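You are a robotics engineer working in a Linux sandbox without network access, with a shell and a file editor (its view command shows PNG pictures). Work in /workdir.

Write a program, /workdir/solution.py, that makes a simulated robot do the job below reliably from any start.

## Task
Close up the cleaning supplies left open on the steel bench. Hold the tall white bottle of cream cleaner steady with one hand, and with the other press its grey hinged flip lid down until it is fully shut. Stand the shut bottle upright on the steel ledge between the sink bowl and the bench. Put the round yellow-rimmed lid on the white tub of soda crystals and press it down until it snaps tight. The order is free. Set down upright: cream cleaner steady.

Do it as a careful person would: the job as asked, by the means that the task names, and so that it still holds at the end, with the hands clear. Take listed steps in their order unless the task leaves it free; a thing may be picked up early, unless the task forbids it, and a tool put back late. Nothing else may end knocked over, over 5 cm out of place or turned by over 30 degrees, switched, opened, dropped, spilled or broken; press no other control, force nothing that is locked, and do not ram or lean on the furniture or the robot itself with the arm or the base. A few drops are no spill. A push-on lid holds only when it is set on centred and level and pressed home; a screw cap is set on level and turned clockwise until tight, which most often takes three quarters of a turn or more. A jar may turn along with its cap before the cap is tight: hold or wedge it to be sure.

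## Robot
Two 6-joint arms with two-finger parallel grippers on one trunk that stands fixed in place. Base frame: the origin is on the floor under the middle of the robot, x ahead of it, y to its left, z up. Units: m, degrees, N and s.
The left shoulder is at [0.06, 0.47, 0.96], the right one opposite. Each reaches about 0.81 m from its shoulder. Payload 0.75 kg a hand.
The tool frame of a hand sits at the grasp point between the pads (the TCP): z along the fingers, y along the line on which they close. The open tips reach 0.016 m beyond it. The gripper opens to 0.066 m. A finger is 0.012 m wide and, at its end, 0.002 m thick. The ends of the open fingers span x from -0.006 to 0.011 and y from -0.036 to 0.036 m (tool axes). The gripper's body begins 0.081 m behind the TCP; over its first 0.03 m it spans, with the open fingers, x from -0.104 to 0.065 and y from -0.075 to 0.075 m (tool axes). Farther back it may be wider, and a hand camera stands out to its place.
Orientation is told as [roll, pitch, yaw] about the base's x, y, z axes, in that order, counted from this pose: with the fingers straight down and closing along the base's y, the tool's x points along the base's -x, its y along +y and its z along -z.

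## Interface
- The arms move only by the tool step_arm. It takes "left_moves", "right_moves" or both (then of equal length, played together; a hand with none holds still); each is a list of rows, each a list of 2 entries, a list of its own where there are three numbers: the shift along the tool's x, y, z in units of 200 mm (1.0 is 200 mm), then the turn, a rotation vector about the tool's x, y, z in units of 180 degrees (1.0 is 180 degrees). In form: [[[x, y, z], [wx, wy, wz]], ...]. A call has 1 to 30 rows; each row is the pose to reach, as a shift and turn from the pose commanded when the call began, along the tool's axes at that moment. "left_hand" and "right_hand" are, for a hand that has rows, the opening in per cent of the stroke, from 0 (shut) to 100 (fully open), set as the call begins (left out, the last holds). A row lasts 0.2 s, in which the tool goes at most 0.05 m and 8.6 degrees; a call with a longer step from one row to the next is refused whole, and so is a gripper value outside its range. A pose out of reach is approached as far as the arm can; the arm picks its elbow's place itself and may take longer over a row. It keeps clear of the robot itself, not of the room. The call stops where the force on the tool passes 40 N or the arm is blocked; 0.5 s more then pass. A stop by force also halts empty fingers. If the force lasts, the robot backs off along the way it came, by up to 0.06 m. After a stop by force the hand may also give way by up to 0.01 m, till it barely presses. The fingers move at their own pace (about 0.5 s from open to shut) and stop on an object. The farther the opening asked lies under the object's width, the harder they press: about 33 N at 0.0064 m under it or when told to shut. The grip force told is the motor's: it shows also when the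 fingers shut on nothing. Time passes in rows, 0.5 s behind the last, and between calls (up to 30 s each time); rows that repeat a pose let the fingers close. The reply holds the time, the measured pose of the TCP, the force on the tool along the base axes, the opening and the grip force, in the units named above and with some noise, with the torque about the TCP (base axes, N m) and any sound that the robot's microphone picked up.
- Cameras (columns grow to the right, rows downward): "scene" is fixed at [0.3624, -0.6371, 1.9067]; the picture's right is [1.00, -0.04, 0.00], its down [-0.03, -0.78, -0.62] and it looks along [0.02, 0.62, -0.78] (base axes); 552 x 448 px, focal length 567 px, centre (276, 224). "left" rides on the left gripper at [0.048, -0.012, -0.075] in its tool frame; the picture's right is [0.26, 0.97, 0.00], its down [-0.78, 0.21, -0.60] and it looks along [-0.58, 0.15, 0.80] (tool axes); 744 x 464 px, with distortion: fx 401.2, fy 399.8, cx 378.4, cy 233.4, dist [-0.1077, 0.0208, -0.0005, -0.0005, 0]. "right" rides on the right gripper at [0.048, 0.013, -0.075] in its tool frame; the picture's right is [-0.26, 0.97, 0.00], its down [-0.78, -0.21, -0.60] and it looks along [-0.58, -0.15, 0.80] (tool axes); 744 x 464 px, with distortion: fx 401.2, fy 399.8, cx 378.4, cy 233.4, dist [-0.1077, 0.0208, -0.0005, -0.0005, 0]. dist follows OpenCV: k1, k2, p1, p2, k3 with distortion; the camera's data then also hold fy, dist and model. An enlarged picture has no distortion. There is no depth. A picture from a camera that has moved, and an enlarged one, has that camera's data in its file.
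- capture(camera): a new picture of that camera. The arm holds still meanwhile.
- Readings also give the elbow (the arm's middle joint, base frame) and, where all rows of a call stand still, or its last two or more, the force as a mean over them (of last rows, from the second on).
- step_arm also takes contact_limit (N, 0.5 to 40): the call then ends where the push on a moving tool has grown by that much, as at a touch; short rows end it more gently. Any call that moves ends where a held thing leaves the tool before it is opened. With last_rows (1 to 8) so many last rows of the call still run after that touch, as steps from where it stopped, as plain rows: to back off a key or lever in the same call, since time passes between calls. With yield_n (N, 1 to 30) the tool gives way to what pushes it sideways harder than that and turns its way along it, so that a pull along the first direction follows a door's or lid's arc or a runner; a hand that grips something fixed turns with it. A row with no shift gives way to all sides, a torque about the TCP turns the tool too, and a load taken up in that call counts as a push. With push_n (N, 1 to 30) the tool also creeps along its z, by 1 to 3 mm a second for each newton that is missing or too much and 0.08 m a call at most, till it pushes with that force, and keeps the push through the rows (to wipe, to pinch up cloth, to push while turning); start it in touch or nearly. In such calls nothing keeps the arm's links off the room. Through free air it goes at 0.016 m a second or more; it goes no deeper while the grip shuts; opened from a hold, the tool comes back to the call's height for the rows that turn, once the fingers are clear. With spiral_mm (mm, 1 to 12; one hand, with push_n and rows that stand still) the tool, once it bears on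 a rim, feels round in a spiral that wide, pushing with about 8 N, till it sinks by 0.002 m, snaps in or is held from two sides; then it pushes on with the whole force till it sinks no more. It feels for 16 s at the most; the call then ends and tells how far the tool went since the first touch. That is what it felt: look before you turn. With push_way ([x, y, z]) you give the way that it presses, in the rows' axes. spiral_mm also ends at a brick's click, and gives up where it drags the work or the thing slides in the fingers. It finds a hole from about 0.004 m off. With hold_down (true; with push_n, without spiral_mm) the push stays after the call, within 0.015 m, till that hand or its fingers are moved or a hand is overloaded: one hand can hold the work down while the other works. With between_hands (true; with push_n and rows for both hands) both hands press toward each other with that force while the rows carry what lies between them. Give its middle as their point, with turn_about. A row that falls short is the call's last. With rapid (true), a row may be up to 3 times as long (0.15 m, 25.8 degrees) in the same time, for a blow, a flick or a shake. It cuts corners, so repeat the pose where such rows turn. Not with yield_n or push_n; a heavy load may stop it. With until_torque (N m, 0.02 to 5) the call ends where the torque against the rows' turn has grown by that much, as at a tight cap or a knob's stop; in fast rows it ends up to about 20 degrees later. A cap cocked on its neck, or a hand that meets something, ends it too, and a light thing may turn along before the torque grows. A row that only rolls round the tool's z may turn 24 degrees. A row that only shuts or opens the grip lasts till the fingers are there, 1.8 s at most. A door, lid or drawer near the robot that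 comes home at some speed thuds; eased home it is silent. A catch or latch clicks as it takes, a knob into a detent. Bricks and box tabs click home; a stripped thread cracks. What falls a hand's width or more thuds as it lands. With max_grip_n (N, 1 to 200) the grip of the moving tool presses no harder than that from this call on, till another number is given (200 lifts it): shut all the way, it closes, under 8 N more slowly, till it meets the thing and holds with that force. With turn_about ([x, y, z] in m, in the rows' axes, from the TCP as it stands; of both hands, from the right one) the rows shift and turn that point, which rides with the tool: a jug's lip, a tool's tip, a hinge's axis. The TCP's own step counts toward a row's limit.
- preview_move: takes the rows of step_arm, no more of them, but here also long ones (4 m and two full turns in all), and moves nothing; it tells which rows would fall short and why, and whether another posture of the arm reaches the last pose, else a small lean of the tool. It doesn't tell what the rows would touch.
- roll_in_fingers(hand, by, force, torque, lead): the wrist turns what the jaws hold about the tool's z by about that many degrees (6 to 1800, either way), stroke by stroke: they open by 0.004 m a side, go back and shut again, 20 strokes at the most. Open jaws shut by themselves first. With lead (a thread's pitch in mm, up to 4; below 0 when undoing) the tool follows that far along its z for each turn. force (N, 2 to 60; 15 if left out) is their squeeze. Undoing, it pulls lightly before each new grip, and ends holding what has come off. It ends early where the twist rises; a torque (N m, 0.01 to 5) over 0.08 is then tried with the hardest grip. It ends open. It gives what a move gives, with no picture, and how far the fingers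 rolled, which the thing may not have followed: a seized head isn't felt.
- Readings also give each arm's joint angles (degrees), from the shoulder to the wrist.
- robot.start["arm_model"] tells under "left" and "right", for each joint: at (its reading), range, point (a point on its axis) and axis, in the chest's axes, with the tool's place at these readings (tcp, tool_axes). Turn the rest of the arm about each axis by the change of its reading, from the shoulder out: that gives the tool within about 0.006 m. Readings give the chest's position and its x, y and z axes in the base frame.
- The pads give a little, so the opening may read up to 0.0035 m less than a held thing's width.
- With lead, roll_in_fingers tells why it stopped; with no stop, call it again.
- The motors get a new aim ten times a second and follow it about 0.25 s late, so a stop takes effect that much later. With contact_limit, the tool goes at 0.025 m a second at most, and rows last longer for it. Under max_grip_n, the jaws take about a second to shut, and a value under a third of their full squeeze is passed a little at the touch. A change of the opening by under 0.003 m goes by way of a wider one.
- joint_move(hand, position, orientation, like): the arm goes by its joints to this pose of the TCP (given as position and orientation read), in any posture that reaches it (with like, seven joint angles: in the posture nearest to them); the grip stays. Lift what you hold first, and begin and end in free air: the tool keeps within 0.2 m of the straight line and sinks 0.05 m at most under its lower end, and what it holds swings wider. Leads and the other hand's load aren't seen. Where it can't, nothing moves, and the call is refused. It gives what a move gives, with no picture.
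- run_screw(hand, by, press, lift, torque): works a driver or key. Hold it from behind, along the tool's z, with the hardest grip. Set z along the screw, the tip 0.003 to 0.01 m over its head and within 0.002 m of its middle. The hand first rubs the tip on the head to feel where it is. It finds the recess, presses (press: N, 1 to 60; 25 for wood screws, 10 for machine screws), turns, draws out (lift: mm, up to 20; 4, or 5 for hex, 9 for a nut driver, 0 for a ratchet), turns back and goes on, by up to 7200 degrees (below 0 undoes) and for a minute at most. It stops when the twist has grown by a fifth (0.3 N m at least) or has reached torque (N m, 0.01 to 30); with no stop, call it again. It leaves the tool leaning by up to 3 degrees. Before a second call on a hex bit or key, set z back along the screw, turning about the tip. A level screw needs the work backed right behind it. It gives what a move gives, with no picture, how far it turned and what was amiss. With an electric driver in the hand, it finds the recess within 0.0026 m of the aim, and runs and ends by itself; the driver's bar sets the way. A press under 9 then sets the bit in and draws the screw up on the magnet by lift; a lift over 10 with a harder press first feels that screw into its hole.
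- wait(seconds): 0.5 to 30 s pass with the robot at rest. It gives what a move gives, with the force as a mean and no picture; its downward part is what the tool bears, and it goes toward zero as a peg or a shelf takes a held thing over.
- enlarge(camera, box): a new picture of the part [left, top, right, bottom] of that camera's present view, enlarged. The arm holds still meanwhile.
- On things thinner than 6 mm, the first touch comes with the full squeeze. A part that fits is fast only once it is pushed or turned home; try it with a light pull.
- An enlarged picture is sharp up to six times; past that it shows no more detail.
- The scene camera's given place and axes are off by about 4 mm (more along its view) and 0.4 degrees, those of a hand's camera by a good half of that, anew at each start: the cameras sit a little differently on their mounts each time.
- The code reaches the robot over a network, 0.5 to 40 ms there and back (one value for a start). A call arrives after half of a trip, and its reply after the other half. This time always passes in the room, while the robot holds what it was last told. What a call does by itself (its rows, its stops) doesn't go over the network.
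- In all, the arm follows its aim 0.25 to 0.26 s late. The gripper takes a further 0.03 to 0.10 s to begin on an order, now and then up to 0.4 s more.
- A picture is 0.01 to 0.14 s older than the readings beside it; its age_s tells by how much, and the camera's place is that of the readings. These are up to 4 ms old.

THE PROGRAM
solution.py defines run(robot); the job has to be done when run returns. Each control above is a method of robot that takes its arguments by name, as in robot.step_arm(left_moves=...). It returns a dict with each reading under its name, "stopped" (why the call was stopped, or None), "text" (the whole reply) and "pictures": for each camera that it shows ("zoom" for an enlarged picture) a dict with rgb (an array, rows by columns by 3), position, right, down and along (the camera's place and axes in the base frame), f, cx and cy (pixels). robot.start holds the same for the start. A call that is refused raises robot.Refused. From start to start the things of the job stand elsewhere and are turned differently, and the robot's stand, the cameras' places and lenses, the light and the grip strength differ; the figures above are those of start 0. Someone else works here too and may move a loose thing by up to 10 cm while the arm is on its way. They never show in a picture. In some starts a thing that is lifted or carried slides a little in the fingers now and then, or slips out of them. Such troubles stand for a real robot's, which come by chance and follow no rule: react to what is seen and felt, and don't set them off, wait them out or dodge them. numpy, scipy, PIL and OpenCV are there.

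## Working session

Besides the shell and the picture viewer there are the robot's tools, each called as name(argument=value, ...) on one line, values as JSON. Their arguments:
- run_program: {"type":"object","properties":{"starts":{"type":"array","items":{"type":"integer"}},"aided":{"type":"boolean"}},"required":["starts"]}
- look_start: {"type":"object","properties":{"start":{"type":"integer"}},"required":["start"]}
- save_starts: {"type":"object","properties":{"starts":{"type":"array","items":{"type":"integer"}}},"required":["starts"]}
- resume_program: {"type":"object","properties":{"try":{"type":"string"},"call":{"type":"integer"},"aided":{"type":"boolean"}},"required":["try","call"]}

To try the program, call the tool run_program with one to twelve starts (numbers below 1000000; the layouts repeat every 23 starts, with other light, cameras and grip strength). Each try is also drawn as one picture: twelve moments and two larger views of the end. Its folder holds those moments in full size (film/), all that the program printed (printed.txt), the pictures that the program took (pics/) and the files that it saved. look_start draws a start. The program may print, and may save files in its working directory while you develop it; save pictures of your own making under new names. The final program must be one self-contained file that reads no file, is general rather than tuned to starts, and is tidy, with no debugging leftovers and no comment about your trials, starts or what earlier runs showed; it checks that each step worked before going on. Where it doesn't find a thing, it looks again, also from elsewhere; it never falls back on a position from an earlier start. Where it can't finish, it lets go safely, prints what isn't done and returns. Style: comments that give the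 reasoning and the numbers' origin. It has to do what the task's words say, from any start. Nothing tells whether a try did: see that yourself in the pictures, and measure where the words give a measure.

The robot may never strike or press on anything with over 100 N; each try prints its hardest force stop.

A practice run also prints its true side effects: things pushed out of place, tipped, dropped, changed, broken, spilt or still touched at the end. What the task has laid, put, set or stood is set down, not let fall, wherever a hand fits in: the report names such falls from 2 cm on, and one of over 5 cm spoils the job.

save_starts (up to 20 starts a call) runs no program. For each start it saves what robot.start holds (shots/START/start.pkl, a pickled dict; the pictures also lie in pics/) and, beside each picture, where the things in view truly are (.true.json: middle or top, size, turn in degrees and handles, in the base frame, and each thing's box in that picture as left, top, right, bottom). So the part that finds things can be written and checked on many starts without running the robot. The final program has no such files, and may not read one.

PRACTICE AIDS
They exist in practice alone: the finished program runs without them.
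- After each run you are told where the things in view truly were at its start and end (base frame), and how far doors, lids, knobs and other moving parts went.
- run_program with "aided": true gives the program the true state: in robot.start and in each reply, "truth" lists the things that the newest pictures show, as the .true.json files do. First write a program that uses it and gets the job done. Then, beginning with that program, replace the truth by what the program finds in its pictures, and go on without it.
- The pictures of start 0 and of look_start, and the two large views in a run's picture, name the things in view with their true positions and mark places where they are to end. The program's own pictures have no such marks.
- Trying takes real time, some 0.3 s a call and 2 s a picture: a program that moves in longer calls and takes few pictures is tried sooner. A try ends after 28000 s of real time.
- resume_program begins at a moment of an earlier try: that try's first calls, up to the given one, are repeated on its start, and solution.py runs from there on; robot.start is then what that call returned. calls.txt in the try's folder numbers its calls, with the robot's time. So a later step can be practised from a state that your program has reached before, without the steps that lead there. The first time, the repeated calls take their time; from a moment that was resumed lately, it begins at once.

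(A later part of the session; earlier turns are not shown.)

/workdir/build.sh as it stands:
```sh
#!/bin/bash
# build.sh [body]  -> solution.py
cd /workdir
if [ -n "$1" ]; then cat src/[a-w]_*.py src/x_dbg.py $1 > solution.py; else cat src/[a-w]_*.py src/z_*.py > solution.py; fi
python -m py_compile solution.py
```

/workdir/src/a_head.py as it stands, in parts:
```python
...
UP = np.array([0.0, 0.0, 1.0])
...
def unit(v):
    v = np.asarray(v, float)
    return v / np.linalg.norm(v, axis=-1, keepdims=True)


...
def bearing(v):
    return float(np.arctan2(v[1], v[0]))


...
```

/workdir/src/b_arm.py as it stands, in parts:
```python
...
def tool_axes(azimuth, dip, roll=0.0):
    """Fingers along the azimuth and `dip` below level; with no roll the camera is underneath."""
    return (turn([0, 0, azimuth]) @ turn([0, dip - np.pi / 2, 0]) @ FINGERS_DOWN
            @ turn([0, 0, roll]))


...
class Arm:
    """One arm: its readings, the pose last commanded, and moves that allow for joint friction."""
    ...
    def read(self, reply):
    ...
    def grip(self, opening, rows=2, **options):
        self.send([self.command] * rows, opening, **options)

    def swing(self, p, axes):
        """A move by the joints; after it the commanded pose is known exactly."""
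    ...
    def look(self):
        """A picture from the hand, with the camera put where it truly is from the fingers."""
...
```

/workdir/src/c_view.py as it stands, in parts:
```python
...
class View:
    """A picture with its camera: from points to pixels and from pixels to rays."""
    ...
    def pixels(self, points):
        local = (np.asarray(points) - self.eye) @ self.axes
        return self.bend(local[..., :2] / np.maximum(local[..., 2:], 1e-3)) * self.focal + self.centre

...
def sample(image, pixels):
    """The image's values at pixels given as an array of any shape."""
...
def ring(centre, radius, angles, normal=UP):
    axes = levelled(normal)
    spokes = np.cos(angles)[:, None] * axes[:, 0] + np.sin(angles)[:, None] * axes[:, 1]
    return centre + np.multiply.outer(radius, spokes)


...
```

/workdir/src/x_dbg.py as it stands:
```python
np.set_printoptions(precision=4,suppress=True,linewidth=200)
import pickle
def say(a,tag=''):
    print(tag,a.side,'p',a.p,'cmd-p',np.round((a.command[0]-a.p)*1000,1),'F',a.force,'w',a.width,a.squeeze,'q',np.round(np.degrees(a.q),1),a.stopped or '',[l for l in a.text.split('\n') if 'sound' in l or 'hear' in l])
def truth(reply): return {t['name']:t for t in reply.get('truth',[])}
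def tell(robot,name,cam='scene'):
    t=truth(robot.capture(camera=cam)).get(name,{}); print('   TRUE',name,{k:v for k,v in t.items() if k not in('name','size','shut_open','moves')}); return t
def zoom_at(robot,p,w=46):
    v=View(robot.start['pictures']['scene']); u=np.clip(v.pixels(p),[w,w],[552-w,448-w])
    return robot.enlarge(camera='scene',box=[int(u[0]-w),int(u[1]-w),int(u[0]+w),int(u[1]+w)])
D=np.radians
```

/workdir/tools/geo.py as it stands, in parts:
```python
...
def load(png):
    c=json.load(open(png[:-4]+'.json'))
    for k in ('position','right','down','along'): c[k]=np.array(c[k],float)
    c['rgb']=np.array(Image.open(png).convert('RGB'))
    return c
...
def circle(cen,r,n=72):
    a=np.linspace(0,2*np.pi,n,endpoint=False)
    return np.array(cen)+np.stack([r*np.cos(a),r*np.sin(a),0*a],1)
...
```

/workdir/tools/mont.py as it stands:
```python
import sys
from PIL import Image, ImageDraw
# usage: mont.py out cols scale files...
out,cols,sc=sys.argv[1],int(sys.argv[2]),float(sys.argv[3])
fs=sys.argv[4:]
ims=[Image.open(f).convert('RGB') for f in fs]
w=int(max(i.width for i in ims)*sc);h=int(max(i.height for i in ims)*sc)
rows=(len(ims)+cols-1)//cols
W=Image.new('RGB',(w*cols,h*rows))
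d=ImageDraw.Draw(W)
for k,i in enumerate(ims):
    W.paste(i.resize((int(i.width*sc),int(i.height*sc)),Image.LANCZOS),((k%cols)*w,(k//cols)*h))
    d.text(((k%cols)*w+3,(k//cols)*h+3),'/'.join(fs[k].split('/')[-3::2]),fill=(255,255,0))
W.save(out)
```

run_program(starts=[9,14], aided=true)

```text
start 9: the program ran to its end; ended at 70 s after 81 calls; force stops 0; side effects: none; picture: runs/022_start9/film.png
truly, at the start (base frame, m): cream cleaner bottle middle [0.401, 0.096, 1.036], turned 52.0 degrees; cream cleaner flip lid middle [0.389, 0.096, 1.193], turned to 50.0 degrees (shut 0.0, open 165.0); sink ledge top [0.64, 0.245, 0.88], turned -90.0 degrees; soda crystals tub middle [0.411, -0.128, 0.942], turned 105.0 degrees; lid middle [0.42, -0.28, 0.893], turned -90.0 degrees; teaspoon middle [0.58, -0.585, 0.895], turned -88.0 degrees; dish brush middle [0.628, -0.48, 0.908], turned 86.0 degrees
truly, at the end (base frame, m): cream cleaner bottle middle [0.401, 0.096, 1.036], turned 52.0 degrees; cream cleaner flip lid middle [0.389, 0.096, 1.193], turned to 50.0 degrees (shut 0.0, open 165.0); sink ledge top [0.64, 0.245, 0.88], turned -90.0 degrees; soda crystals tub middle [0.421, -0.125, 0.942], turned 104.0 degrees; lid middle [0.421, -0.125, 0.994], turned -83.0 degrees; spoon middle [0.58, -0.13, 0.897], turned -86.0 degrees; mug middle [0.695, 0.01, 0.959], turned 60.0 degrees; ramekin middle [0.695, -0.25, 0.935], turned -90.0 degrees; dish rack middle [0.775, -0.11, 0.951], turned -90.0 degrees; dish brush middle [0.628, -0.48, 0.908], turned 86.0 degrees
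truly, parts that move: cream cleaner flip lid turns from 0 (shut) to 165 (open) degrees: 50 at the start, 50 to 50 on the way, 50 at the end; glasswasher program dial turns from 0 (shut) to 240 (open) degrees: 0 at the start, 0 to 0 on the way, 0 at the end; top drawer slides from 0 (shut) to 420 (open) mm: 0 at the start, 0 to 0 on the way, 0 at the end
.   3.] tilt 6 [0.986, 1.01] tub [0.411, -0.128, 0.942] 0
out right p [ 0.3041 -0.0868  1.0127] cmd-p [-2.1  1.7  5.1] F [  0.4 -14.1   3.1] w 0.0498 0.1 q [ 83.3  30.1  98.2 -87.1  98.   41.8]  []
  ## out lid-tub [-15.   0.   3.] tilt 6 [0.986, 1.01] tub [0.411, -0.128, 0.942] 0
lid [ 0.4027 -0.1398  0.9969] [-0.1336  0.0681  0.9887]
f [ 1.  0. -0.]
near right p [ 0.3263 -0.1391  0.9996] cmd-p [3.6 1.1 4.7] F [ -9.6 -10.   -3.8] w 0.0 25.4 q [51.2 13.4 84.  -0.1 82.7 51.1]  []
  ## nudge lid-tub [-12.   0.   4.] tilt 7 [0.987, 1.011] tub [0.411, -0.128, 0.942] 0
  ## nudge lid-tub [-6.  1.  4.] tilt 6 [0.987, 1.01] tub [0.411, -0.128, 0.942] 0
  ## nudge lid-tub [-1.  0.  5.] tilt 6 [0.988, 1.012] tub [0.411, -0.128, 0.942] 0
  ## nudge lid-tub [0. 0. 3.] tilt 4 [0.988, 1.007] tub [0.412, -0.127, 0.942] 0
  ## nudge lid-tub [0. 0. 3.] tilt 3 [0.988, 1.007] tub [0.416, -0.126, 0.942] 0
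  ## nudge lid-tub [0. 0. 3.] tilt 4 [0.988, 1.008] tub [0.42, -0.126, 0.942] 0
lid [ 0.4228 -0.1315  0.9949] [-0.0672  0.0424  0.9968]
press right p [ 0.4231 -0.1317  1.0157] cmd-p [-1.3  2.4 -3.6] F [ 7.3  4.2 17.4] w 0.0 25.4 q [42.9 20.8 70.6  0.1 78.8 -0.2]  []
  ## press lid-tub [-2.  0.  3.] tilt 4 [0.988, 1.008] tub [0.42, -0.126, 0.942] 0
press right p [ 0.424  -0.1312  1.0151] cmd-p [-2.2  1.9 -8. ] F [10.7 10.3 10.6] w 0.0 26.2 q [42.9 20.2 71.7  0.  77.1 -0.5]  []
  ## press lid-tub [0. 0. 1.] tilt 0 [0.991, 1.001] tub [0.42, -0.126, 0.942] 0
press right p [ 0.4239 -0.131   1.0122] cmd-p [ -2.3   1.8 -10.1] F [ 8.8  5.7 21.6] w 0.0 26.3 q [42.9 20.1 72.5  0.1 76.3 -1. ]  ['heard: snap']
  ## press lid-tub [ 0.  0. -1.] tilt 0 [0.989, 0.999] tub [0.42, -0.126, 0.942] 0
press right p [ 0.424  -0.131   1.0122] cmd-p [ -2.2   1.7 -15.1] F [ 5.2  2.8 25.2] w 0.0 25.6 q [43.  19.8 72.9 -0.  75.7 -0.4]  []
  ## press lid-tub [ 0.  0. -1.] tilt 0 [0.989, 0.999] tub [0.42, -0.126, 0.942] 0
press right p [ 0.424  -0.1311  1.0121] cmd-p [ -2.2   1.7 -20. ] F [ 2.8  0.  26.3] w 0.0 25.7 q [43.  19.4 73.6 -0.  74.9 -0.4]  []
  ## press lid-tub [ 0.  0. -1.] tilt 0 [0.989, 0.999] tub [0.42, -0.125, 0.942] 0
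press right p [ 0.4241 -0.131   1.0121] cmd-p [ -2.4   1.6 -30. ] F [ 4.5  2.9 39.5] w 0.0 25.9 q [42.9 18.6 75.   0.1 73.1 -0.9]  []
  ## press lid-tub [ 0.  0. -1.] tilt 0 [0.989, 0.999] tub [0.421, -0.125, 0.942] 0
  ## end lid-tub [ 0.  0. -1.] tilt 0 [0.989, 0.999] tub [0.421, -0.125, 0.942] 0
(array([ 0.426 , -0.1306,  0.9901]), array([0.0028, 0.0567, 0.9984]), 143)

start 14: the program crashed; ended at 41 s after 39 calls; force stops 0; side effects: none; picture: runs/022_start14/film.png
truly, at the start (base frame, m): cream cleaner bottle middle [0.348, 0.087, 1.036], turned 91.0 degrees; cream cleaner flip lid middle [0.338, 0.079, 1.193], turned to 50.0 degrees (shut 0.0, open 165.0); sink ledge top [0.64, 0.245, 0.88], turned -90.0 degrees; soda crystals tub middle [0.471, -0.056, 0.942], turned -77.0 degrees; lid middle [0.42, -0.28, 0.893], turned -90.0 degrees; teaspoon middle [0.58, -0.585, 0.895], turned -88.0 degrees; dish brush middle [0.628, -0.48, 0.908], turned 86.0 degrees
truly, at the end (base frame, m): cream cleaner bottle middle [0.349, 0.089, 1.036], turned 87.0 degrees; cream cleaner flip lid middle [0.338, 0.082, 1.193], turned to 50.0 degrees (shut 0.0, open 165.0); sink ledge top [0.64, 0.245, 0.88], turned -90.0 degrees; soda crystals tub middle [0.471, -0.056, 0.942], turned -77.0 degrees; lid middle [0.459, -0.046, 0.998], turned -102.0 degrees; spoon middle [0.58, -0.13, 0.897], turned -86.0 degrees; mug middle [0.695, 0.01, 0.959], turned 60.0 degrees; ramekin middle [0.695, -0.25, 0.935], turned -90.0 degrees
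truly, parts that move: cream cleaner flip lid turns from 0 (shut) to 165 (open) degrees: 50 at the start, 50 to 50 on the way, 50 at the end; glasswasher start button slides from 0 (shut) to 2 (open) mm: -0 at the start, -0 to -0 on the way, -0 at the end; glasswasher program dial turns from 0 (shut) to 240 (open) degrees: 0 at the start, 0 to 0 on the way, 0 at the end; glasswasher power button slides from 0 (shut) to 2 (open) mm: -0 at the start, -0 to -0 on the way, -0 at the end
], 'yaw': -100.0, 'tilt': 19, 'foot_top_z': [0.912, 0.963]}
level right p [ 0.2856 -0.266   1.0407] cmd-p [ 0.1 -0.1 10.6] F [ 0.1 -0.5 -8.1] w 0.0072 32.4 q [ 82.6  -3.5 137.1 -81.5  92.5  43.2]  []
   TRUE lid {'centre': [0.347, -0.276, 1.053], 'yaw': -100.0, 'tilt': 2, 'foot_top_z': [1.044, 1.061]}
None None
  ## before lid-tub [-124. -220.   58.] tilt 2 [1.045, 1.061] tub [0.471, -0.056, 0.942] 0
over right p [ 0.3961 -0.0348  1.0236] cmd-p [3.6 0.9 7.5] F [ -6.9 -18.8   1.3] w 0.0072 33.1 q [ 73.5  38.2  75.6 -86.8  86.8  22.7]  []
  ## before lid-tub [-20.   7.  38.] tilt 3 [1.024, 1.042] tub [0.471, -0.056, 0.942] 0
over right p [ 0.4026 -0.0305  1.009 ] cmd-p [4.4 0.6 6.7] F [ -6.6 -14.5   2.1] w 0.0072 32.9 q [ 73.   40.4  74.3 -87.1  86.1  23.8]  []
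  ## before lid-tub [-13.  11.  24.] tilt 3 [1.009, 1.028] tub [0.471, -0.056, 0.942] 0
over right p [ 0.4034 -0.0322  0.9981] cmd-p [ 2.5 -2.3  3.6] F [-0.1  2.3  4.7] w 0.0071 33.7 q [ 72.9  41.8  74.4 -87.3  86.7  24.6]  []
  ## over lid-tub [-13.   9.  13.] tilt 3 [1.0, 1.017] tub [0.471, -0.056, 0.942] 0
down right p [ 0.4045 -0.0326  0.9904] cmd-p [2.8 0.2 1.1] F [-5.6 -8.5  6.9] w 0.0071 32.5 q [ 72.7  42.5  74.9 -87.8  86.6  26. ]  []
  ## down lid-tub [-12.   9.   6.] tilt 2 [0.993, 1.009] tub [0.471, -0.056, 0.942] 0
open right p [ 0.4049 -0.0321  0.9875] cmd-p [ 2.4 -0.3  4. ] F [-4.  -6.6  3.6] w 0.0503 0.1 q [ 72.7  42.9  74.8 -87.8  86.5  25.9]  []
  ## open lid-tub [-12.  10.   3.] tilt 7 [0.984, 1.013] tub [0.471, -0.056, 0.942] 0
out right p [ 0.366  -0.022   0.9882] cmd-p [-1.4  0.7 28.1] F [ 1.1 -3.  -8.1] w 0.0503 0.0 q [ 77.2  42.5  74.8 -85.1  90.2  26.4]  []
  ## out lid-tub [-12.  10.   3.] tilt 7 [0.984, 1.013] tub [0.471, -0.056, 0.942] 0
AttributeError: 'NoneType' object has no attribute 'degrees'

The above exception was the direct cause of the following exception:

Traceback (most recent call last):
  File "solution.py", line 629, in run
    a.swing(top+[-0.08,0,0.1],R); c,n,_=find_lid(a.look(),1.0); print('lid',c,n)
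    ~~~~~~~^^^^^^^^^^^^^^^^^^^^^
  File "solution.py", line 219, in swing
    q = np.degrees(inverse(self.side, np.array(p), axes, self.q))
TypeError: loop of ufunc does not support argument 0 of type NoneType which has no callable degrees method
```

```bash
cd /workdir; for s in 9 14; do grep -E '##|^lid|^f ' runs/022_start$s/printed.txt | cut -c1-200; done
```

```text
  ## before lid-tub [ -68. -168.   35.] tilt 3 [1.021, 1.038] tub [0.411, -0.128, 0.942] 0
  ## before lid-tub [-12.   4.  35.] tilt 7 [1.015, 1.044] tub [0.411, -0.128, 0.942] 0
  ## before lid-tub [-17.   1.  20.] tilt 7 [1.001, 1.03] tub [0.411, -0.128, 0.942] 0
  ## over lid-tub [-15.   1.  14.] tilt 7 [0.995, 1.024] tub [0.411, -0.128, 0.942] 0
  ## down lid-tub [-14.  -1.   9.] tilt 5 [0.992, 1.015] tub [0.411, -0.128, 0.942] 0
  ## open lid-tub [-15.   0.   3.] tilt 6 [0.986, 1.01] tub [0.411, -0.128, 0.942] 0
  ## out lid-tub [-15.   0.   3.] tilt 6 [0.986, 1.01] tub [0.411, -0.128, 0.942] 0
lid [ 0.4027 -0.1398  0.9969] [-0.1336  0.0681  0.9887]
f [ 1.  0. -0.]
  ## nudge lid-tub [-12.   0.   4.] tilt 7 [0.987, 1.011] tub [0.411, -0.128, 0.942] 0
  ## nudge lid-tub [-6.  1.  4.] tilt 6 [0.987, 1.01] tub [0.411, -0.128, 0.942] 0
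  ## nudge lid-tub [-1.  0.  5.] tilt 6 [0.988, 1.012] tub [0.411, -0.128, 0.942] 0
  ## nudge lid-tub [0. 0. 3.] tilt 4 [0.988, 1.007] tub [0.412, -0.127, 0.942] 0
  ## nudge lid-tub [0. 0. 3.] tilt 3 [0.988, 1.007] tub [0.416, -0.126, 0.942] 0
  ## nudge lid-tub [0. 0. 3.] tilt 4 [0.988, 1.008] tub [0.42, -0.126, 0.942] 0
lid [ 0.4228 -0.1315  0.9949] [-0.0672  0.0424  0.9968]
  ## press lid-tub [-2.  0.  3.] tilt 4 [0.988, 1.008] tub [0.42, -0.126, 0.942] 0
  ## press lid-tub [0. 0. 1.] tilt 0 [0.991, 1.001] tub [0.42, -0.126, 0.942] 0
  ## press lid-tub [ 0.  0. -1.] tilt 0 [0.989, 0.999] tub [0.42, -0.126, 0.942] 0
  ## press lid-tub [ 0.  0. -1.] tilt 0 [0.989, 0.999] tub [0.42, -0.126, 0.942] 0
  ## press lid-tub [ 0.  0. -1.] tilt 0 [0.989, 0.999] tub [0.42, -0.125, 0.942] 0
  ## press lid-tub [ 0.  0. -1.] tilt 0 [0.989, 0.999] tub [0.421, -0.125, 0.942] 0
  ## end lid-tub [ 0.  0. -1.] tilt 0 [0.989, 0.999] tub [0.421, -0.125, 0.942] 0
  ## before lid-tub [-124. -220.   58.] tilt 2 [1.045, 1.061] tub [0.471, -0.056, 0.942] 0
  ## before lid-tub [-20.   7.  38.] tilt 3 [1.024, 1.042] tub [0.471, -0.056, 0.942] 0
  ## before lid-tub [-13.  11.  24.] tilt 3 [1.009, 1.028] tub [0.471, -0.056, 0.942] 0
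  ## over lid-tub [-13.   9.  13.] tilt 3 [1.0, 1.017] tub [0.471, -0.056, 0.942] 0
  ## down lid-tub [-12.   9.   6.] tilt 2 [0.993, 1.009] tub [0.471, -0.056, 0.942] 0
  ## open lid-tub [-12.  10.   3.] tilt 7 [0.984, 1.013] tub [0.471, -0.056, 0.942] 0
  ## out lid-tub [-12.  10.   3.] tilt 7 [0.984, 1.013] tub [0.471, -0.056, 0.942] 0
```

```bash
cd /workdir
cut -c1-170 runs/012_start0/printed.txt
```

```text
mount [-0.001  -0.001   0.0029]
[ 0.4679 -0.2784  0.8915] [ 0.038  -0.0414  0.9984] 240
press right p [ 0.4699 -0.2768  0.9145] cmd-p [-1.1 -0.1 -7.6] F [ 4.3  1.6 20.6] w 0.0001 23.3 q [25.3 16.1 97.8 -0.3 55.1  0.3]  []
drag right p [ 0.4244 -0.2779  0.9148] cmd-p [-4.4  1.6  4.1] F [13.8  5.6  5.8] w 0.0001 23.3 q [ 28.3   8.7 108.6  -1.3  50.9   4. ]  []
   TRUE lid {'centre': [0.428, -0.28, 0.893], 'yaw': -89.0, 'tilt': 0, 'foot_top_z': [0.888, 0.897]}
drag right p [ 0.4042 -0.2779  0.9147] cmd-p [-4.6  2.1  3.6] F [14.6  6.3  7.1] w 0.0001 23.8 q [ 29.7   5.7 112.6  -1.3  49.8   5.4]  []
   TRUE lid {'centre': [0.408, -0.279, 0.893], 'yaw': -89.0, 'tilt': 0, 'foot_top_z': [0.888, 0.897]}
drag right p [ 0.3923 -0.2785  0.9148] cmd-p [-4.2  1.   2.8] F [13.6  4.2  5.6] w 0.0001 23.9 q [ 30.7   4.1 114.7  -1.9  49.7   6.9]  []
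   TRUE lid {'centre': [0.397, -0.28, 0.893], 'yaw': -89.0, 'tilt': 0, 'foot_top_z': [0.888, 0.898]}
drag right p [ 0.3844 -0.2775  0.9148] cmd-p [-4.8  1.7  3. ] F [13.3  4.9  5.7] w 0.0001 23.4 q [ 31.5   2.9 116.4  -1.9  49.    7.7]  []
   TRUE lid {'centre': [0.389, -0.279, 0.893], 'yaw': -89.0, 'tilt': 0, 'foot_top_z': [0.888, 0.898]}
drag right p [ 0.3728 -0.2778  0.9148] cmd-p [-5.1  0.8  2.3] F [14.1  5.5  4.7] w 0.0001 23.0 q [ 32.4   1.4 118.2  -2.1  49.1   8.8]  []
   TRUE lid {'centre': [0.379, -0.279, 0.893], 'yaw': -89.0, 'tilt': 0, 'foot_top_z': [0.888, 0.897]}
drag right p [ 0.3642 -0.2772  0.9148] cmd-p [-4.7  1.4  2.4] F [14.6  4.6  8.2] w 0.0001 23.1 q [ 33.3  -0.  120.   -2.2  48.3   9.8]  []
   TRUE lid {'centre': [0.371, -0.278, 0.893], 'yaw': -88.0, 'tilt': 0, 'foot_top_z': [0.888, 0.898]}
drag right p [ 0.3522 -0.2781  0.9146] cmd-p [-4.1  0.5  2. ] F [13.7  5.9  7.8] w 0.0001 23.4 q [ 34.4  -1.6 121.9  -2.7  48.3  11.1]  []
   TRUE lid {'centre': [0.361, -0.279, 0.893], 'yaw': -88.0, 'tilt': 0, 'foot_top_z': [0.888, 0.898]}
```

```bash
cd /workdir; cat > /tmp/body.py <<'EOF'
def run(robot):
    T=truth(robot.start); U=np.array(T['soda crystals tub']['centre'])
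    l=Arm(robot,'left'); a=Arm(robot,'right')
    zoom_at(robot,U+0.04*UP,46)
    a.swing(np.array([0.27,-0.30,1.16]),tool_axes(D(15),D(110))); a.look()
    l.swing(np.array([0.33,0.27,1.12]),tool_axes(D(0),D(90))); l.grip(0,3); l.look()
    l.swing(np.array([0.22,0.27,1.25]),tool_axes(D(-55),D(28)))
    robot.capture(camera='scene')
    l.swing(np.array([0.28,0.16,1.3]),tool_axes(D(-55),D(5),D(160))); l.look()
EOF
./build.sh /tmp/body.py
```

```text
(no output)
```

run_program(starts=[0,2,5,7,9,11,12,17,18,20,22,26], aided=true)

```text
start 0: the program ran to its end; ended at 9 s after 10 calls; force stops 0; side effects: none; picture: runs/023_start0/film.png
truly, at the start (base frame, m): cream cleaner bottle middle [0.472, -0.05, 1.036], turned -175.0 degrees; cream cleaner flip lid middle [0.48, -0.059, 1.193], turned to 50.0 degrees (shut 0.0, open 165.0); sink ledge top [0.69, 0.245, 0.88], turned -90.0 degrees; soda crystals tub middle [0.53, -0.15, 0.942], turned -90.0 degrees; lid middle [0.47, -0.28, 0.893], turned -90.0 degrees; teaspoon middle [0.63, -0.585, 0.895], turned -88.0 degrees
truly, at the end (base frame, m): cream cleaner bottle middle [0.472, -0.05, 1.036], turned -175.0 degrees; cream cleaner flip lid middle [0.48, -0.059, 1.193], turned to 50.0 degrees (shut 0.0, open 165.0); sink ledge top [0.69, 0.245, 0.88], turned -90.0 degrees; soda crystals tub middle [0.53, -0.15, 0.942], turned -90.0 degrees; lid middle [0.47, -0.28, 0.893], turned -90.0 degrees
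truly, parts that move: cream cleaner flip lid turns from 0 (shut) to 165 (open) degrees: 50 at the start, 50 to 50 on the way, 50 at the end

start 2: the program ran to its end; ended at 9 s after 10 calls; force stops 0; side effects: none; picture: runs/023_start2/film.png
truly, at the start (base frame, m): cream cleaner bottle middle [0.441, 0.019, 1.036], turned -128.0 degrees; cream cleaner flip lid middle [0.453, 0.019, 1.193], turned to 50.0 degrees (shut 0.0, open 165.0); sink ledge top [0.64, 0.245, 0.88], turned -90.0 degrees; soda crystals tub middle [0.349, -0.135, 0.942], turned 0.0 degrees; lid middle [0.42, -0.28, 0.893], turned -90.0 degrees; teaspoon middle [0.58, -0.585, 0.895], turned -88.0 degrees; dish brush middle [0.628, -0.48, 0.908], turned 86.0 degrees
truly, at the end (base frame, m): cream cleaner bottle middle [0.441, 0.019, 1.036], turned -128.0 degrees; cream cleaner flip lid middle [0.453, 0.019, 1.193], turned to 50.0 degrees (shut 0.0, open 165.0); sink ledge top [0.64, 0.245, 0.88], turned -90.0 degrees; soda crystals tub middle [0.349, -0.135, 0.942], turned 0.0 degrees; lid middle [0.42, -0.28, 0.893], turned -90.0 degrees; spoon middle [0.58, -0.13, 0.897], turned -86.0 degrees
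truly, parts that move: cream cleaner flip lid turns from 0 (shut) to 165 (open) degrees: 50 at the start, 50 to 50 on the way, 50 at the end

start 5: the program ran to its end; ended at 9 s after 10 calls; force stops 0; side effects: none; picture: runs/023_start5/film.png
truly, at the start (base frame, m): cream cleaner bottle middle [0.396, 0.068, 1.036], turned -71.0 degrees; cream cleaner flip lid middle [0.403, 0.078, 1.193], turned to 50.0 degrees (shut 0.0, open 165.0); sink ledge top [0.69, 0.295, 0.88], turned -90.0 degrees; soda crystals tub middle [0.413, -0.092, 0.942], turned -5.0 degrees; lid middle [0.47, -0.23, 0.893], turned -90.0 degrees; teaspoon middle [0.63, -0.535, 0.895], turned -88.0 degrees
truly, at the end (base frame, m): cream cleaner bottle middle [0.396, 0.068, 1.036], turned -71.0 degrees; cream cleaner flip lid middle [0.403, 0.078, 1.193], turned to 50.0 degrees (shut 0.0, open 165.0); sink ledge top [0.69, 0.295, 0.88], turned -90.0 degrees; soda crystals tub middle [0.413, -0.092, 0.942], turned -5.0 degrees; lid middle [0.47, -0.23, 0.893], turned -90.0 degrees
truly, parts that move: cream cleaner flip lid turns from 0 (shut) to 165 (open) degrees: 50 at the start, 50 to 50 on the way, 50 at the end

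start 7: the program ran to its end; ended at 9 s after 10 calls; force stops 0; side effects: none; picture: runs/023_start7/film.png
truly, at the start (base frame, m): cream cleaner bottle middle [0.485, 0.039, 1.036], turned 76.0 degrees; cream cleaner flip lid middle [0.474, 0.034, 1.193], turned to 50.0 degrees (shut 0.0, open 165.0); sink ledge top [0.69, 0.195, 0.88], turned -90.0 degrees; soda crystals tub middle [0.512, -0.161, 0.942], turned -109.0 degrees; lid middle [0.47, -0.33, 0.893], turned -90.0 degrees
truly, at the end (base frame, m): cream cleaner bottle middle [0.485, 0.039, 1.036], turned 76.0 degrees; cream cleaner flip lid middle [0.474, 0.034, 1.193], turned to 50.0 degrees (shut 0.0, open 165.0); sink ledge top [0.69, 0.195, 0.88], turned -90.0 degrees; soda crystals tub middle [0.512, -0.161, 0.942], turned -109.0 degrees; lid middle [0.47, -0.33, 0.893], turned -90.0 degrees
truly, parts that move: cream cleaner flip lid turns from 0 (shut) to 165 (open) degrees: 50 at the start, 50 to 50 on the way, 50 at the end

start 9: the program ran to its end; ended at 9 s after 10 calls; force stops 0; side effects: none; picture: runs/023_start9/film.png
truly, at the start (base frame, m): cream cleaner bottle middle [0.401, 0.096, 1.036], turned 52.0 degrees; cream cleaner flip lid middle [0.389, 0.096, 1.193], turned to 50.0 degrees (shut 0.0, open 165.0); sink ledge top [0.64, 0.245, 0.88], turned -90.0 degrees; soda crystals tub middle [0.411, -0.128, 0.942], turned 105.0 degrees; lid middle [0.42, -0.28, 0.893], turned -90.0 degrees; teaspoon middle [0.58, -0.585, 0.895], turned -88.0 degrees; dish brush middle [0.628, -0.48, 0.908], turned 86.0 degrees
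truly, at the end (base frame, m): cream cleaner bottle middle [0.401, 0.096, 1.036], turned 52.0 degrees; cream cleaner flip lid middle [0.389, 0.096, 1.193], turned to 50.0 degrees (shut 0.0, open 165.0); sink ledge top [0.64, 0.245, 0.88], turned -90.0 degrees; soda crystals tub middle [0.411, -0.128, 0.942], turned 105.0 degrees; lid middle [0.42, -0.28, 0.893], turned -90.0 degrees; spoon middle [0.58, -0.13, 0.897], turned -86.0 degrees
truly, parts that move: cream cleaner flip lid turns from 0 (shut) to 165 (open) degrees: 50 at the start, 50 to 50 on the way, 50 at the end

start 11: the program ran to its end; ended at 9 s after 10 calls; force stops 0; side effects: none; picture: runs/023_start11/film.png
truly, at the start (base frame, m): cream cleaner bottle middle [0.401, 0.042, 1.036], turned -23.0 degrees; cream cleaner flip lid middle [0.398, 0.054, 1.193], turned to 50.0 degrees (shut 0.0, open 165.0); sink ledge top [0.69, 0.195, 0.88], turned -90.0 degrees; soda crystals tub middle [0.46, -0.155, 0.942], turned -79.0 degrees; lid middle [0.47, -0.33, 0.893], turned -90.0 degrees
truly, at the end (base frame, m): cream cleaner bottle middle [0.401, 0.042, 1.036], turned -23.0 degrees; cream cleaner flip lid middle [0.398, 0.054, 1.193], turned to 50.0 degrees (shut 0.0, open 165.0); sink ledge top [0.69, 0.195, 0.88], turned -90.0 degrees; soda crystals tub middle [0.46, -0.155, 0.942], turned -79.0 degrees; lid middle [0.47, -0.33, 0.893], turned -90.0 degrees
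truly, parts that move: cream cleaner flip lid turns from 0 (shut) to 165 (open) degrees: 50 at the start, 50 to 50 on the way, 50 at the end

start 12: the program ran to its end; ended at 9 s after 10 calls; force stops 0; side effects: none; picture: runs/023_start12/film.png
truly, at the start (base frame, m): cream cleaner bottle middle [0.275, -0.08, 1.036], turned 152.0 degrees; cream cleaner flip lid middle [0.277, -0.092, 1.193], turned to 50.0 degrees (shut 0.0, open 165.0); soda crystals tub middle [0.418, -0.121, 0.942], turned -100.0 degrees; lid middle [0.37, -0.28, 0.893], turned -90.0 degrees; teaspoon middle [0.53, -0.585, 0.895], turned -88.0 degrees; dish brush middle [0.578, -0.48, 0.908], turned 86.0 degrees
truly, at the end (base frame, m): cream cleaner bottle middle [0.275, -0.08, 1.036], turned 152.0 degrees; cream cleaner flip lid middle [0.277, -0.092, 1.193], turned to 50.0 degrees (shut 0.0, open 165.0); soda crystals tub middle [0.418, -0.121, 0.942], turned -100.0 degrees; lid middle [0.37, -0.28, 0.893], turned -90.0 degrees; spoon middle [0.53, -0.13, 0.897], turned -86.0 degrees; dish brush middle [0.578, -0.48, 0.908], turned 86.0 degrees; ramekin middle [0.645, -0.25, 0.935], turned -90.0 degrees
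truly, parts that move: cream cleaner flip lid turns from 0 (shut) to 165 (open) degrees: 50 at the start, 50 to 50 on the way, 50 at the end

start 17: the program ran to its end; ended at 9 s after 10 calls; force stops 0; side effects: none; picture: runs/023_start17/film.png
truly, at the start (base frame, m): cream cleaner bottle middle [0.432, -0.069, 1.036], turned 80.0 degrees; cream cleaner flip lid middle [0.421, -0.075, 1.193], turned to 50.0 degrees (shut 0.0, open 165.0); sink ledge top [0.69, 0.195, 0.88], turned -90.0 degrees; soda crystals tub middle [0.471, -0.201, 0.942], turned 88.0 degrees; lid middle [0.47, -0.33, 0.893], turned -90.0 degrees
truly, at the end (base frame, m): cream cleaner bottle middle [0.432, -0.069, 1.036], turned 80.0 degrees; cream cleaner flip lid middle [0.421, -0.075, 1.193], turned to 50.0 degrees (shut 0.0, open 165.0); sink ledge top [0.69, 0.195, 0.88], turned -90.0 degrees; soda crystals tub middle [0.471, -0.201, 0.942], turned 88.0 degrees; lid middle [0.47, -0.33, 0.893], turned -90.0 degrees
truly, parts that move: cream cleaner flip lid turns from 0 (shut) to 165 (open) degrees: 50 at the start, 50 to 50 on the way, 50 at the end

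start 18: the program ran to its end; ended at 9 s after 10 calls; force stops 0; side effects: none; picture: runs/023_start18/film.png
truly, at the start (base frame, m): cream cleaner bottle middle [0.49, 0.076, 1.036], turned -2.0 degrees; cream cleaner flip lid middle [0.483, 0.086, 1.193], turned to 50.0 degrees (shut 0.0, open 165.0); sink ledge top [0.59, 0.245, 0.88], turned -90.0 degrees; soda crystals tub middle [0.362, -0.144, 0.942], turned 5.0 degrees; lid middle [0.37, -0.28, 0.893], turned -90.0 degrees; teaspoon middle [0.53, -0.585, 0.895], turned -88.0 degrees; dish brush middle [0.578, -0.48, 0.908], turned 86.0 degrees
truly, at the end (base frame, m): cream cleaner bottle middle [0.49, 0.076, 1.036], turned -2.0 degrees; cream cleaner flip lid middle [0.483, 0.086, 1.193], turned to 50.0 degrees (shut 0.0, open 165.0); sink ledge top [0.59, 0.245, 0.88], turned -90.0 degrees; soda crystals tub middle [0.362, -0.144, 0.942], turned 5.0 degrees; lid middle [0.37, -0.28, 0.893], turned -90.0 degrees; spoon middle [0.53, -0.13, 0.897], turned -86.0 degrees; dish brush middle [0.578, -0.48, 0.908], turned 86.0 degrees; ramekin middle [0.645, -0.25, 0.935], turned -90.0 degrees
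truly, parts that move: cream cleaner flip lid turns from 0 (shut) to 165 (open) degrees: 50 at the start, 50 to 50 on the way, 50 at the end

start 20: the program ran to its end; ended at 9 s after 10 calls; force stops 0; side effects: none; picture: runs/023_start20/film.png
truly, at the start (base frame, m): cream cleaner bottle middle [0.375, -0.027, 1.036], turned -87.0 degrees; cream cleaner flip lid middle [0.384, -0.019, 1.193], turned to 50.0 degrees (shut 0.0, open 165.0); sink ledge top [0.64, 0.295, 0.88], turned -90.0 degrees; soda crystals tub middle [0.48, -0.08, 0.942], turned -87.0 degrees; lid middle [0.42, -0.23, 0.893], turned -90.0 degrees; teaspoon middle [0.58, -0.535, 0.895], turned -88.0 degrees; dish brush middle [0.628, -0.43, 0.908], turned 86.0 degrees
truly, at the end (base frame, m): cream cleaner bottle middle [0.375, -0.027, 1.036], turned -87.0 degrees; cream cleaner flip lid middle [0.384, -0.019, 1.193], turned to 50.0 degrees (shut 0.0, open 165.0); sink ledge top [0.64, 0.295, 0.88], turned -90.0 degrees; soda crystals tub middle [0.48, -0.08, 0.942], turned -87.0 degrees; lid middle [0.42, -0.23, 0.893], turned -90.0 degrees; spoon middle [0.58, -0.08, 0.897], turned -86.0 degrees
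truly, parts that move: cream cleaner flip lid turns from 0 (shut) to 165 (open) degrees: 50 at the start, 50 to 50 on the way, 50 at the end

start 22: the program ran to its end; ended at 9 s after 10 calls; force stops 0; side effects: none; picture: runs/023_start22/film.png
truly, at the start (base frame, m): cream cleaner bottle middle [0.533, 0.014, 1.036], turned -171.0 degrees; cream cleaner flip lid middle [0.542, 0.006, 1.193], turned to 50.0 degrees (shut 0.0, open 165.0); soda crystals tub middle [0.393, -0.126, 0.942], turned 25.0 degrees; lid middle [0.42, -0.33, 0.893], turned -90.0 degrees; dish brush middle [0.628, -0.53, 0.908], turned 86.0 degrees; teaspoon middle [0.58, -0.635, 0.895], turned -88.0 degrees
truly, at the end (base frame, m): cream cleaner bottle middle [0.533, 0.014, 1.036], turned -171.0 degrees; cream cleaner flip lid middle [0.542, 0.006, 1.193], turned to 50.0 degrees (shut 0.0, open 165.0); soda crystals tub middle [0.393, -0.126, 0.942], turned 25.0 degrees; lid middle [0.42, -0.33, 0.893], turned -90.0 degrees; spoon middle [0.58, -0.18, 0.897], turned -86.0 degrees
truly, parts that move: cream cleaner flip lid turns from 0 (shut) to 165 (open) degrees: 50 at the start, 50 to 50 on the way, 50 at the end

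start 26: the program ran to its end; ended at 9 s after 10 calls; force stops 0; side effects: none; picture: runs/023_start26/film.png
truly, at the start (base frame, m): cream cleaner bottle middle [0.416, 0.089, 1.036], turned -179.0 degrees; cream cleaner flip lid middle [0.424, 0.079, 1.193], turned to 50.0 degrees (shut 0.0, open 165.0); sink ledge top [0.59, 0.295, 0.88], turned -90.0 degrees; soda crystals tub middle [0.37, -0.062, 0.942], turned -161.0 degrees; teaspoon middle [0.53, -0.535, 0.895], turned -88.0 degrees; lid middle [0.37, -0.23, 0.893], turned -90.0 degrees; dish brush middle [0.578, -0.43, 0.908], turned 86.0 degrees; cereal bowl middle [0.585, -0.68, 0.922], turned -90.0 degrees
truly, at the end (base frame, m): cream cleaner bottle middle [0.416, 0.089, 1.036], turned -179.0 degrees; cream cleaner flip lid middle [0.424, 0.079, 1.193], turned to 50.0 degrees (shut 0.0, open 165.0); sink ledge top [0.59, 0.295, 0.88], turned -90.0 degrees; soda crystals tub middle [0.37, -0.062, 0.942], turned -161.0 degrees; lid middle [0.37, -0.23, 0.893], turned -90.0 degrees; dish brush middle [0.578, -0.43, 0.908], turned 86.0 degrees; spoon middle [0.53, -0.08, 0.897], turned -86.0 degrees; teaspoon middle [0.53, -0.535, 0.895], turned -88.0 degrees
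truly, parts that move: cream cleaner flip lid turns from 0 (shut) to 165 (open) degrees: 50 at the start, 50 to 50 on the way, 50 at the end
```

```bash
cd /workdir
ls runs/023_start0/pics | grep png | tr '\n' ' '; python tools/mont.py view/m.png 4 0.6 runs/023_*/pics/*_zoom.png;  python tools/mont.py view/m2.png 3 0.56 runs/023_*/pics/003_right.png
```

```text
000_left.png 000_right.png 000_scene.png 001_zoom.png 003_right.png 006_left.png 009_scene.png 011_left.png 
```

View /workdir/view/m.png

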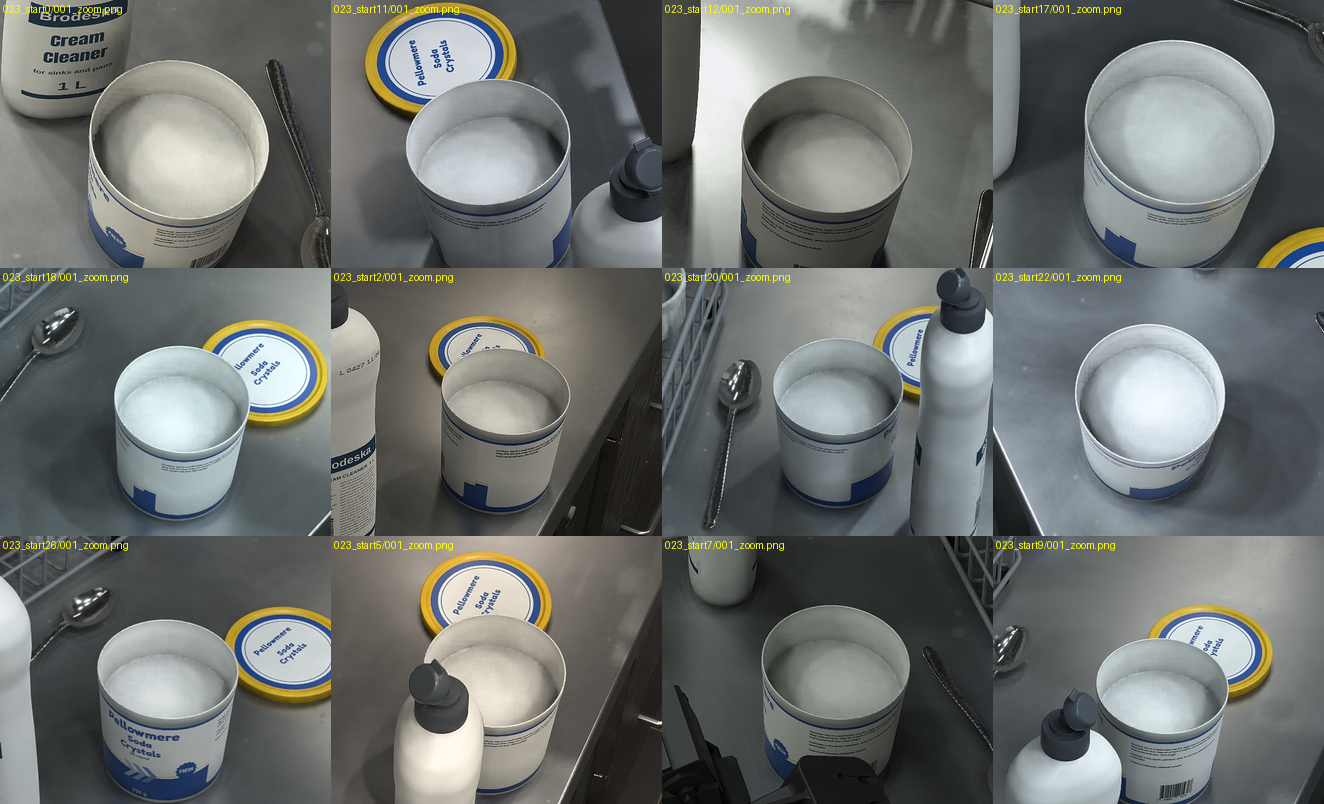

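View /workdir/view/m2.png

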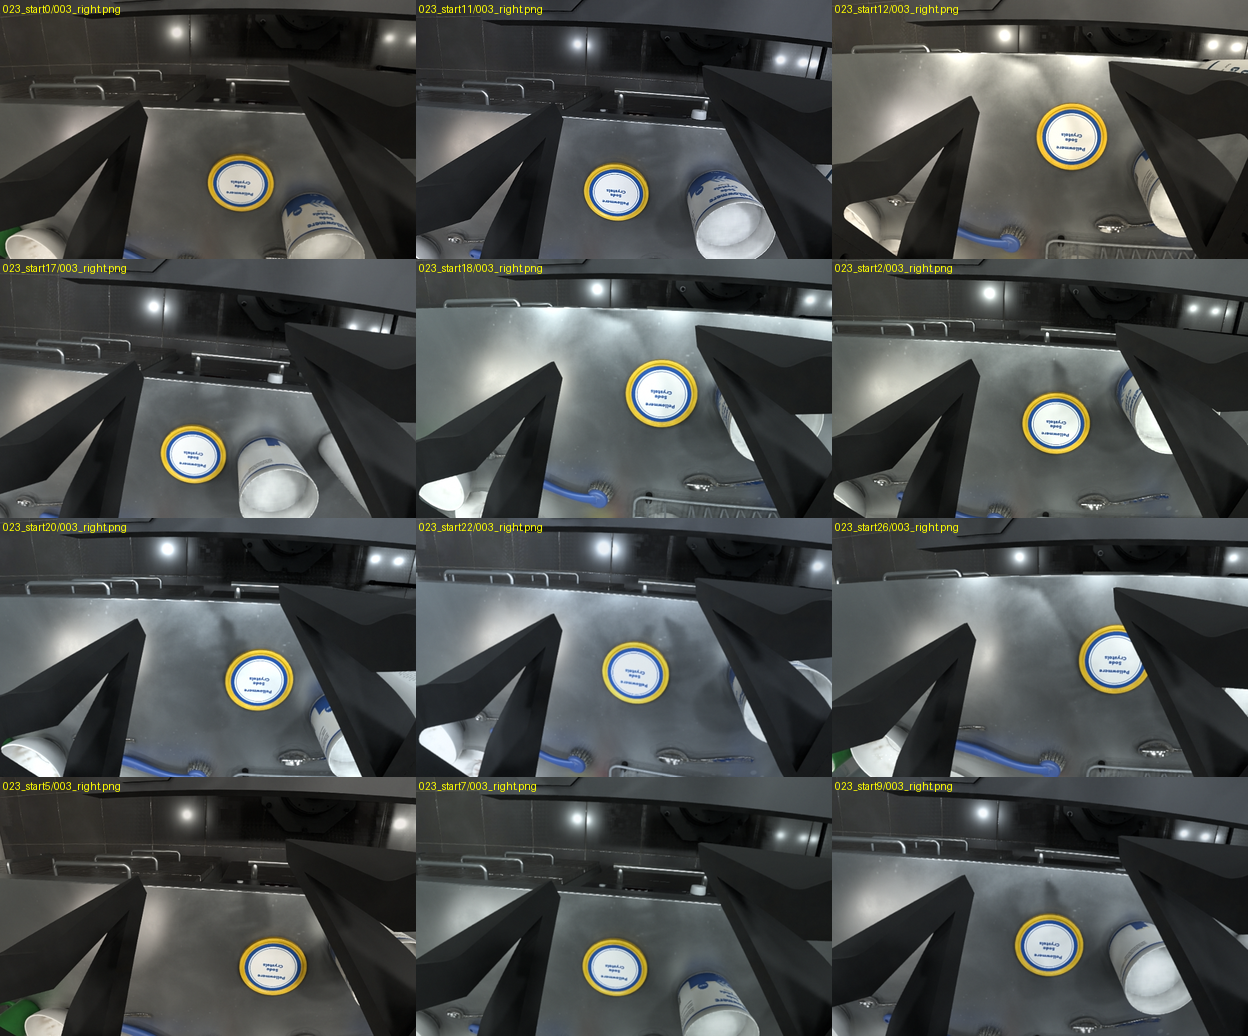

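```bash
cd /workdir; cat > tools/lib.py <<'EOF'
import glob,sys,re,ast,time
sys.path.insert(0,'/workdir/tools')
from geo import load,truth as truth_of
for f in sorted(glob.glob('/workdir/src/[a-w]_*.py')): exec(open(f).read())
np.set_printoptions(precision=4,suppress=True,linewidth=200)
def V(f): return View(load(f))
def save(name,ims,cols):
    h=max(i.shape[0] for i in ims); w=max(i.shape[1] for i in ims)
    rows=(len(ims)+cols-1)//cols; W=np.zeros((rows*h,cols*w,3),np.uint8)
    for k,i in enumerate(ims):
        i=np.clip(i,0,255).astype(np.uint8)
        if i.ndim==2: i=np.dstack([i]*3)
        W[k//cols*h:k//cols*h+i.shape[0],k%cols*w:k%cols*w+i.shape[1]]=i
    cv2.imwrite(name,W[...,::-1])
def dots(im,px,col=(255,0,0),r=1):
    for p in np.reshape(px,(-1,2)): cv2.circle(im,(int(round(p[0]*16)),int(round(p[1]*16))),r*16,col,-1,cv2.LINE_AA,4)
EOF
cat > /tmp/t.py <<'EOF'
exec(open('/workdir/tools/lib.py').read())
ims=[]
for s in [0,2,7,11,12,17,18,20,22,26]:
    v=V(f'runs/023_start{s}/pics/001_zoom.png'); U=np.array(truth_of(s)['soda crystals tub']['centre']); U[2]=0.995
    L=np.log(v.rgb.mean(2)+8); ridge=cv2.GaussianBlur(L,(0,0),1)-cv2.GaussianBlur(L,(0,0),3)
    ang=np.linspace(0,2*np.pi,120,endpoint=False)
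    g=np.mgrid[-20:20:0.5,-20:20:0.5].reshape(2,-1).T/1000; best=None
    for r in np.arange(0.053,0.0565,0.00025):
        sc=np.clip(sample(ridge,v.pixels(ring(U,r,ang)[None]+np.c_[g,0*g[:,0]][:,None])),-0.1,0.1).mean(1)
        if best is None or sc.max()>best[0]: best=(sc.max(),r,g[sc.argmax()])
    c=U+[*best[2],0]; az=bearing(v.eye-c)
    a=az+np.linspace(-1.5,1.5,300); z=np.arange(0.005,-0.115,-0.0005)
    P=np.array([ring(c+zz*UP,0.055+zz*0.05,a) for zz in z]); im=sample(v.rgb,v.pixels(P)); ims.append(im)
    b=(np.log(im[:,100:200,2]+8)-np.log(im[:,100:200,0]+8)).mean(1); b-=np.median(b)
    w=np.clip(b[:80]-0.3*b[:80].max(),0,None)
    print(s,best,'elev',np.degrees(np.arcsin(unit(v.eye-c)[2])).round(),'band z',(w@z[:80]/w.sum()).round(4),'width',(b[:80]>b[:80].max()/2).sum()*0.5,b[:80].max().round(2),'bottom',z[160+b[160:].argmax()])
save('view/m.png',ims,4)
EOF
python /tmp/t.py
```

```text
0 (np.float32(0.09958684), np.float64(0.054), array([ 0.004 , -0.0065])) elev 61.0 band z -0.0108 width 2.0 0.46 bottom -0.07499999999999993
2 (np.float32(0.08706085), np.float64(0.05425), array([-0.0025, -0.0055])) elev 42.0 band z -0.0121 width 2.5 1.14 bottom -0.09949999999999991
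7 (np.float32(0.09986203), np.float64(0.054), array([0.0035, 0.0005])) elev 50.0 band z -0.0113 width 2.0 0.86 bottom -0.07499999999999993
11 (np.float32(0.094750725), np.float64(0.05375), array([0.0085, 0.013 ])) elev 50.0 band z -0.0108 width 2.5 0.78 bottom -0.1144999999999999
12 (np.float32(0.08424404), np.float64(0.05375), array([ 0.    , -0.0145])) elev 53.0 band z -0.011 width 2.5 0.79 bottom -0.07499999999999993
17 (np.float32(0.09990978), np.float64(0.0545), array([ 0.0095, -0.0055])) elev 59.0 band z -0.0113 width 2.0 0.67 bottom -0.0959999999999999
18 (np.float32(0.09362623), np.float64(0.05425), array([-0.0085, -0.005 ])) elev 52.0 band z -0.0116 width 2.0 0.71 bottom -0.0979999999999999
20 (np.float32(0.09004756), np.float64(0.0545), array([-0.0045, -0.0125])) elev 48.0 band z -0.0122 width 2.0 0.8 bottom -0.09849999999999991
22 (np.float32(0.10000002), np.float64(0.05425), array([-0.0065,  0.008 ])) elev 68.0 band z -0.0097 width 3.0 0.2 bottom -0.09349999999999992
26 (np.float32(0.09927814), np.float64(0.0535), array([-0.004 ,  0.0065])) elev 45.0 band z -0.0121 width 2.0 0.75 bottom -0.08149999999999992
```

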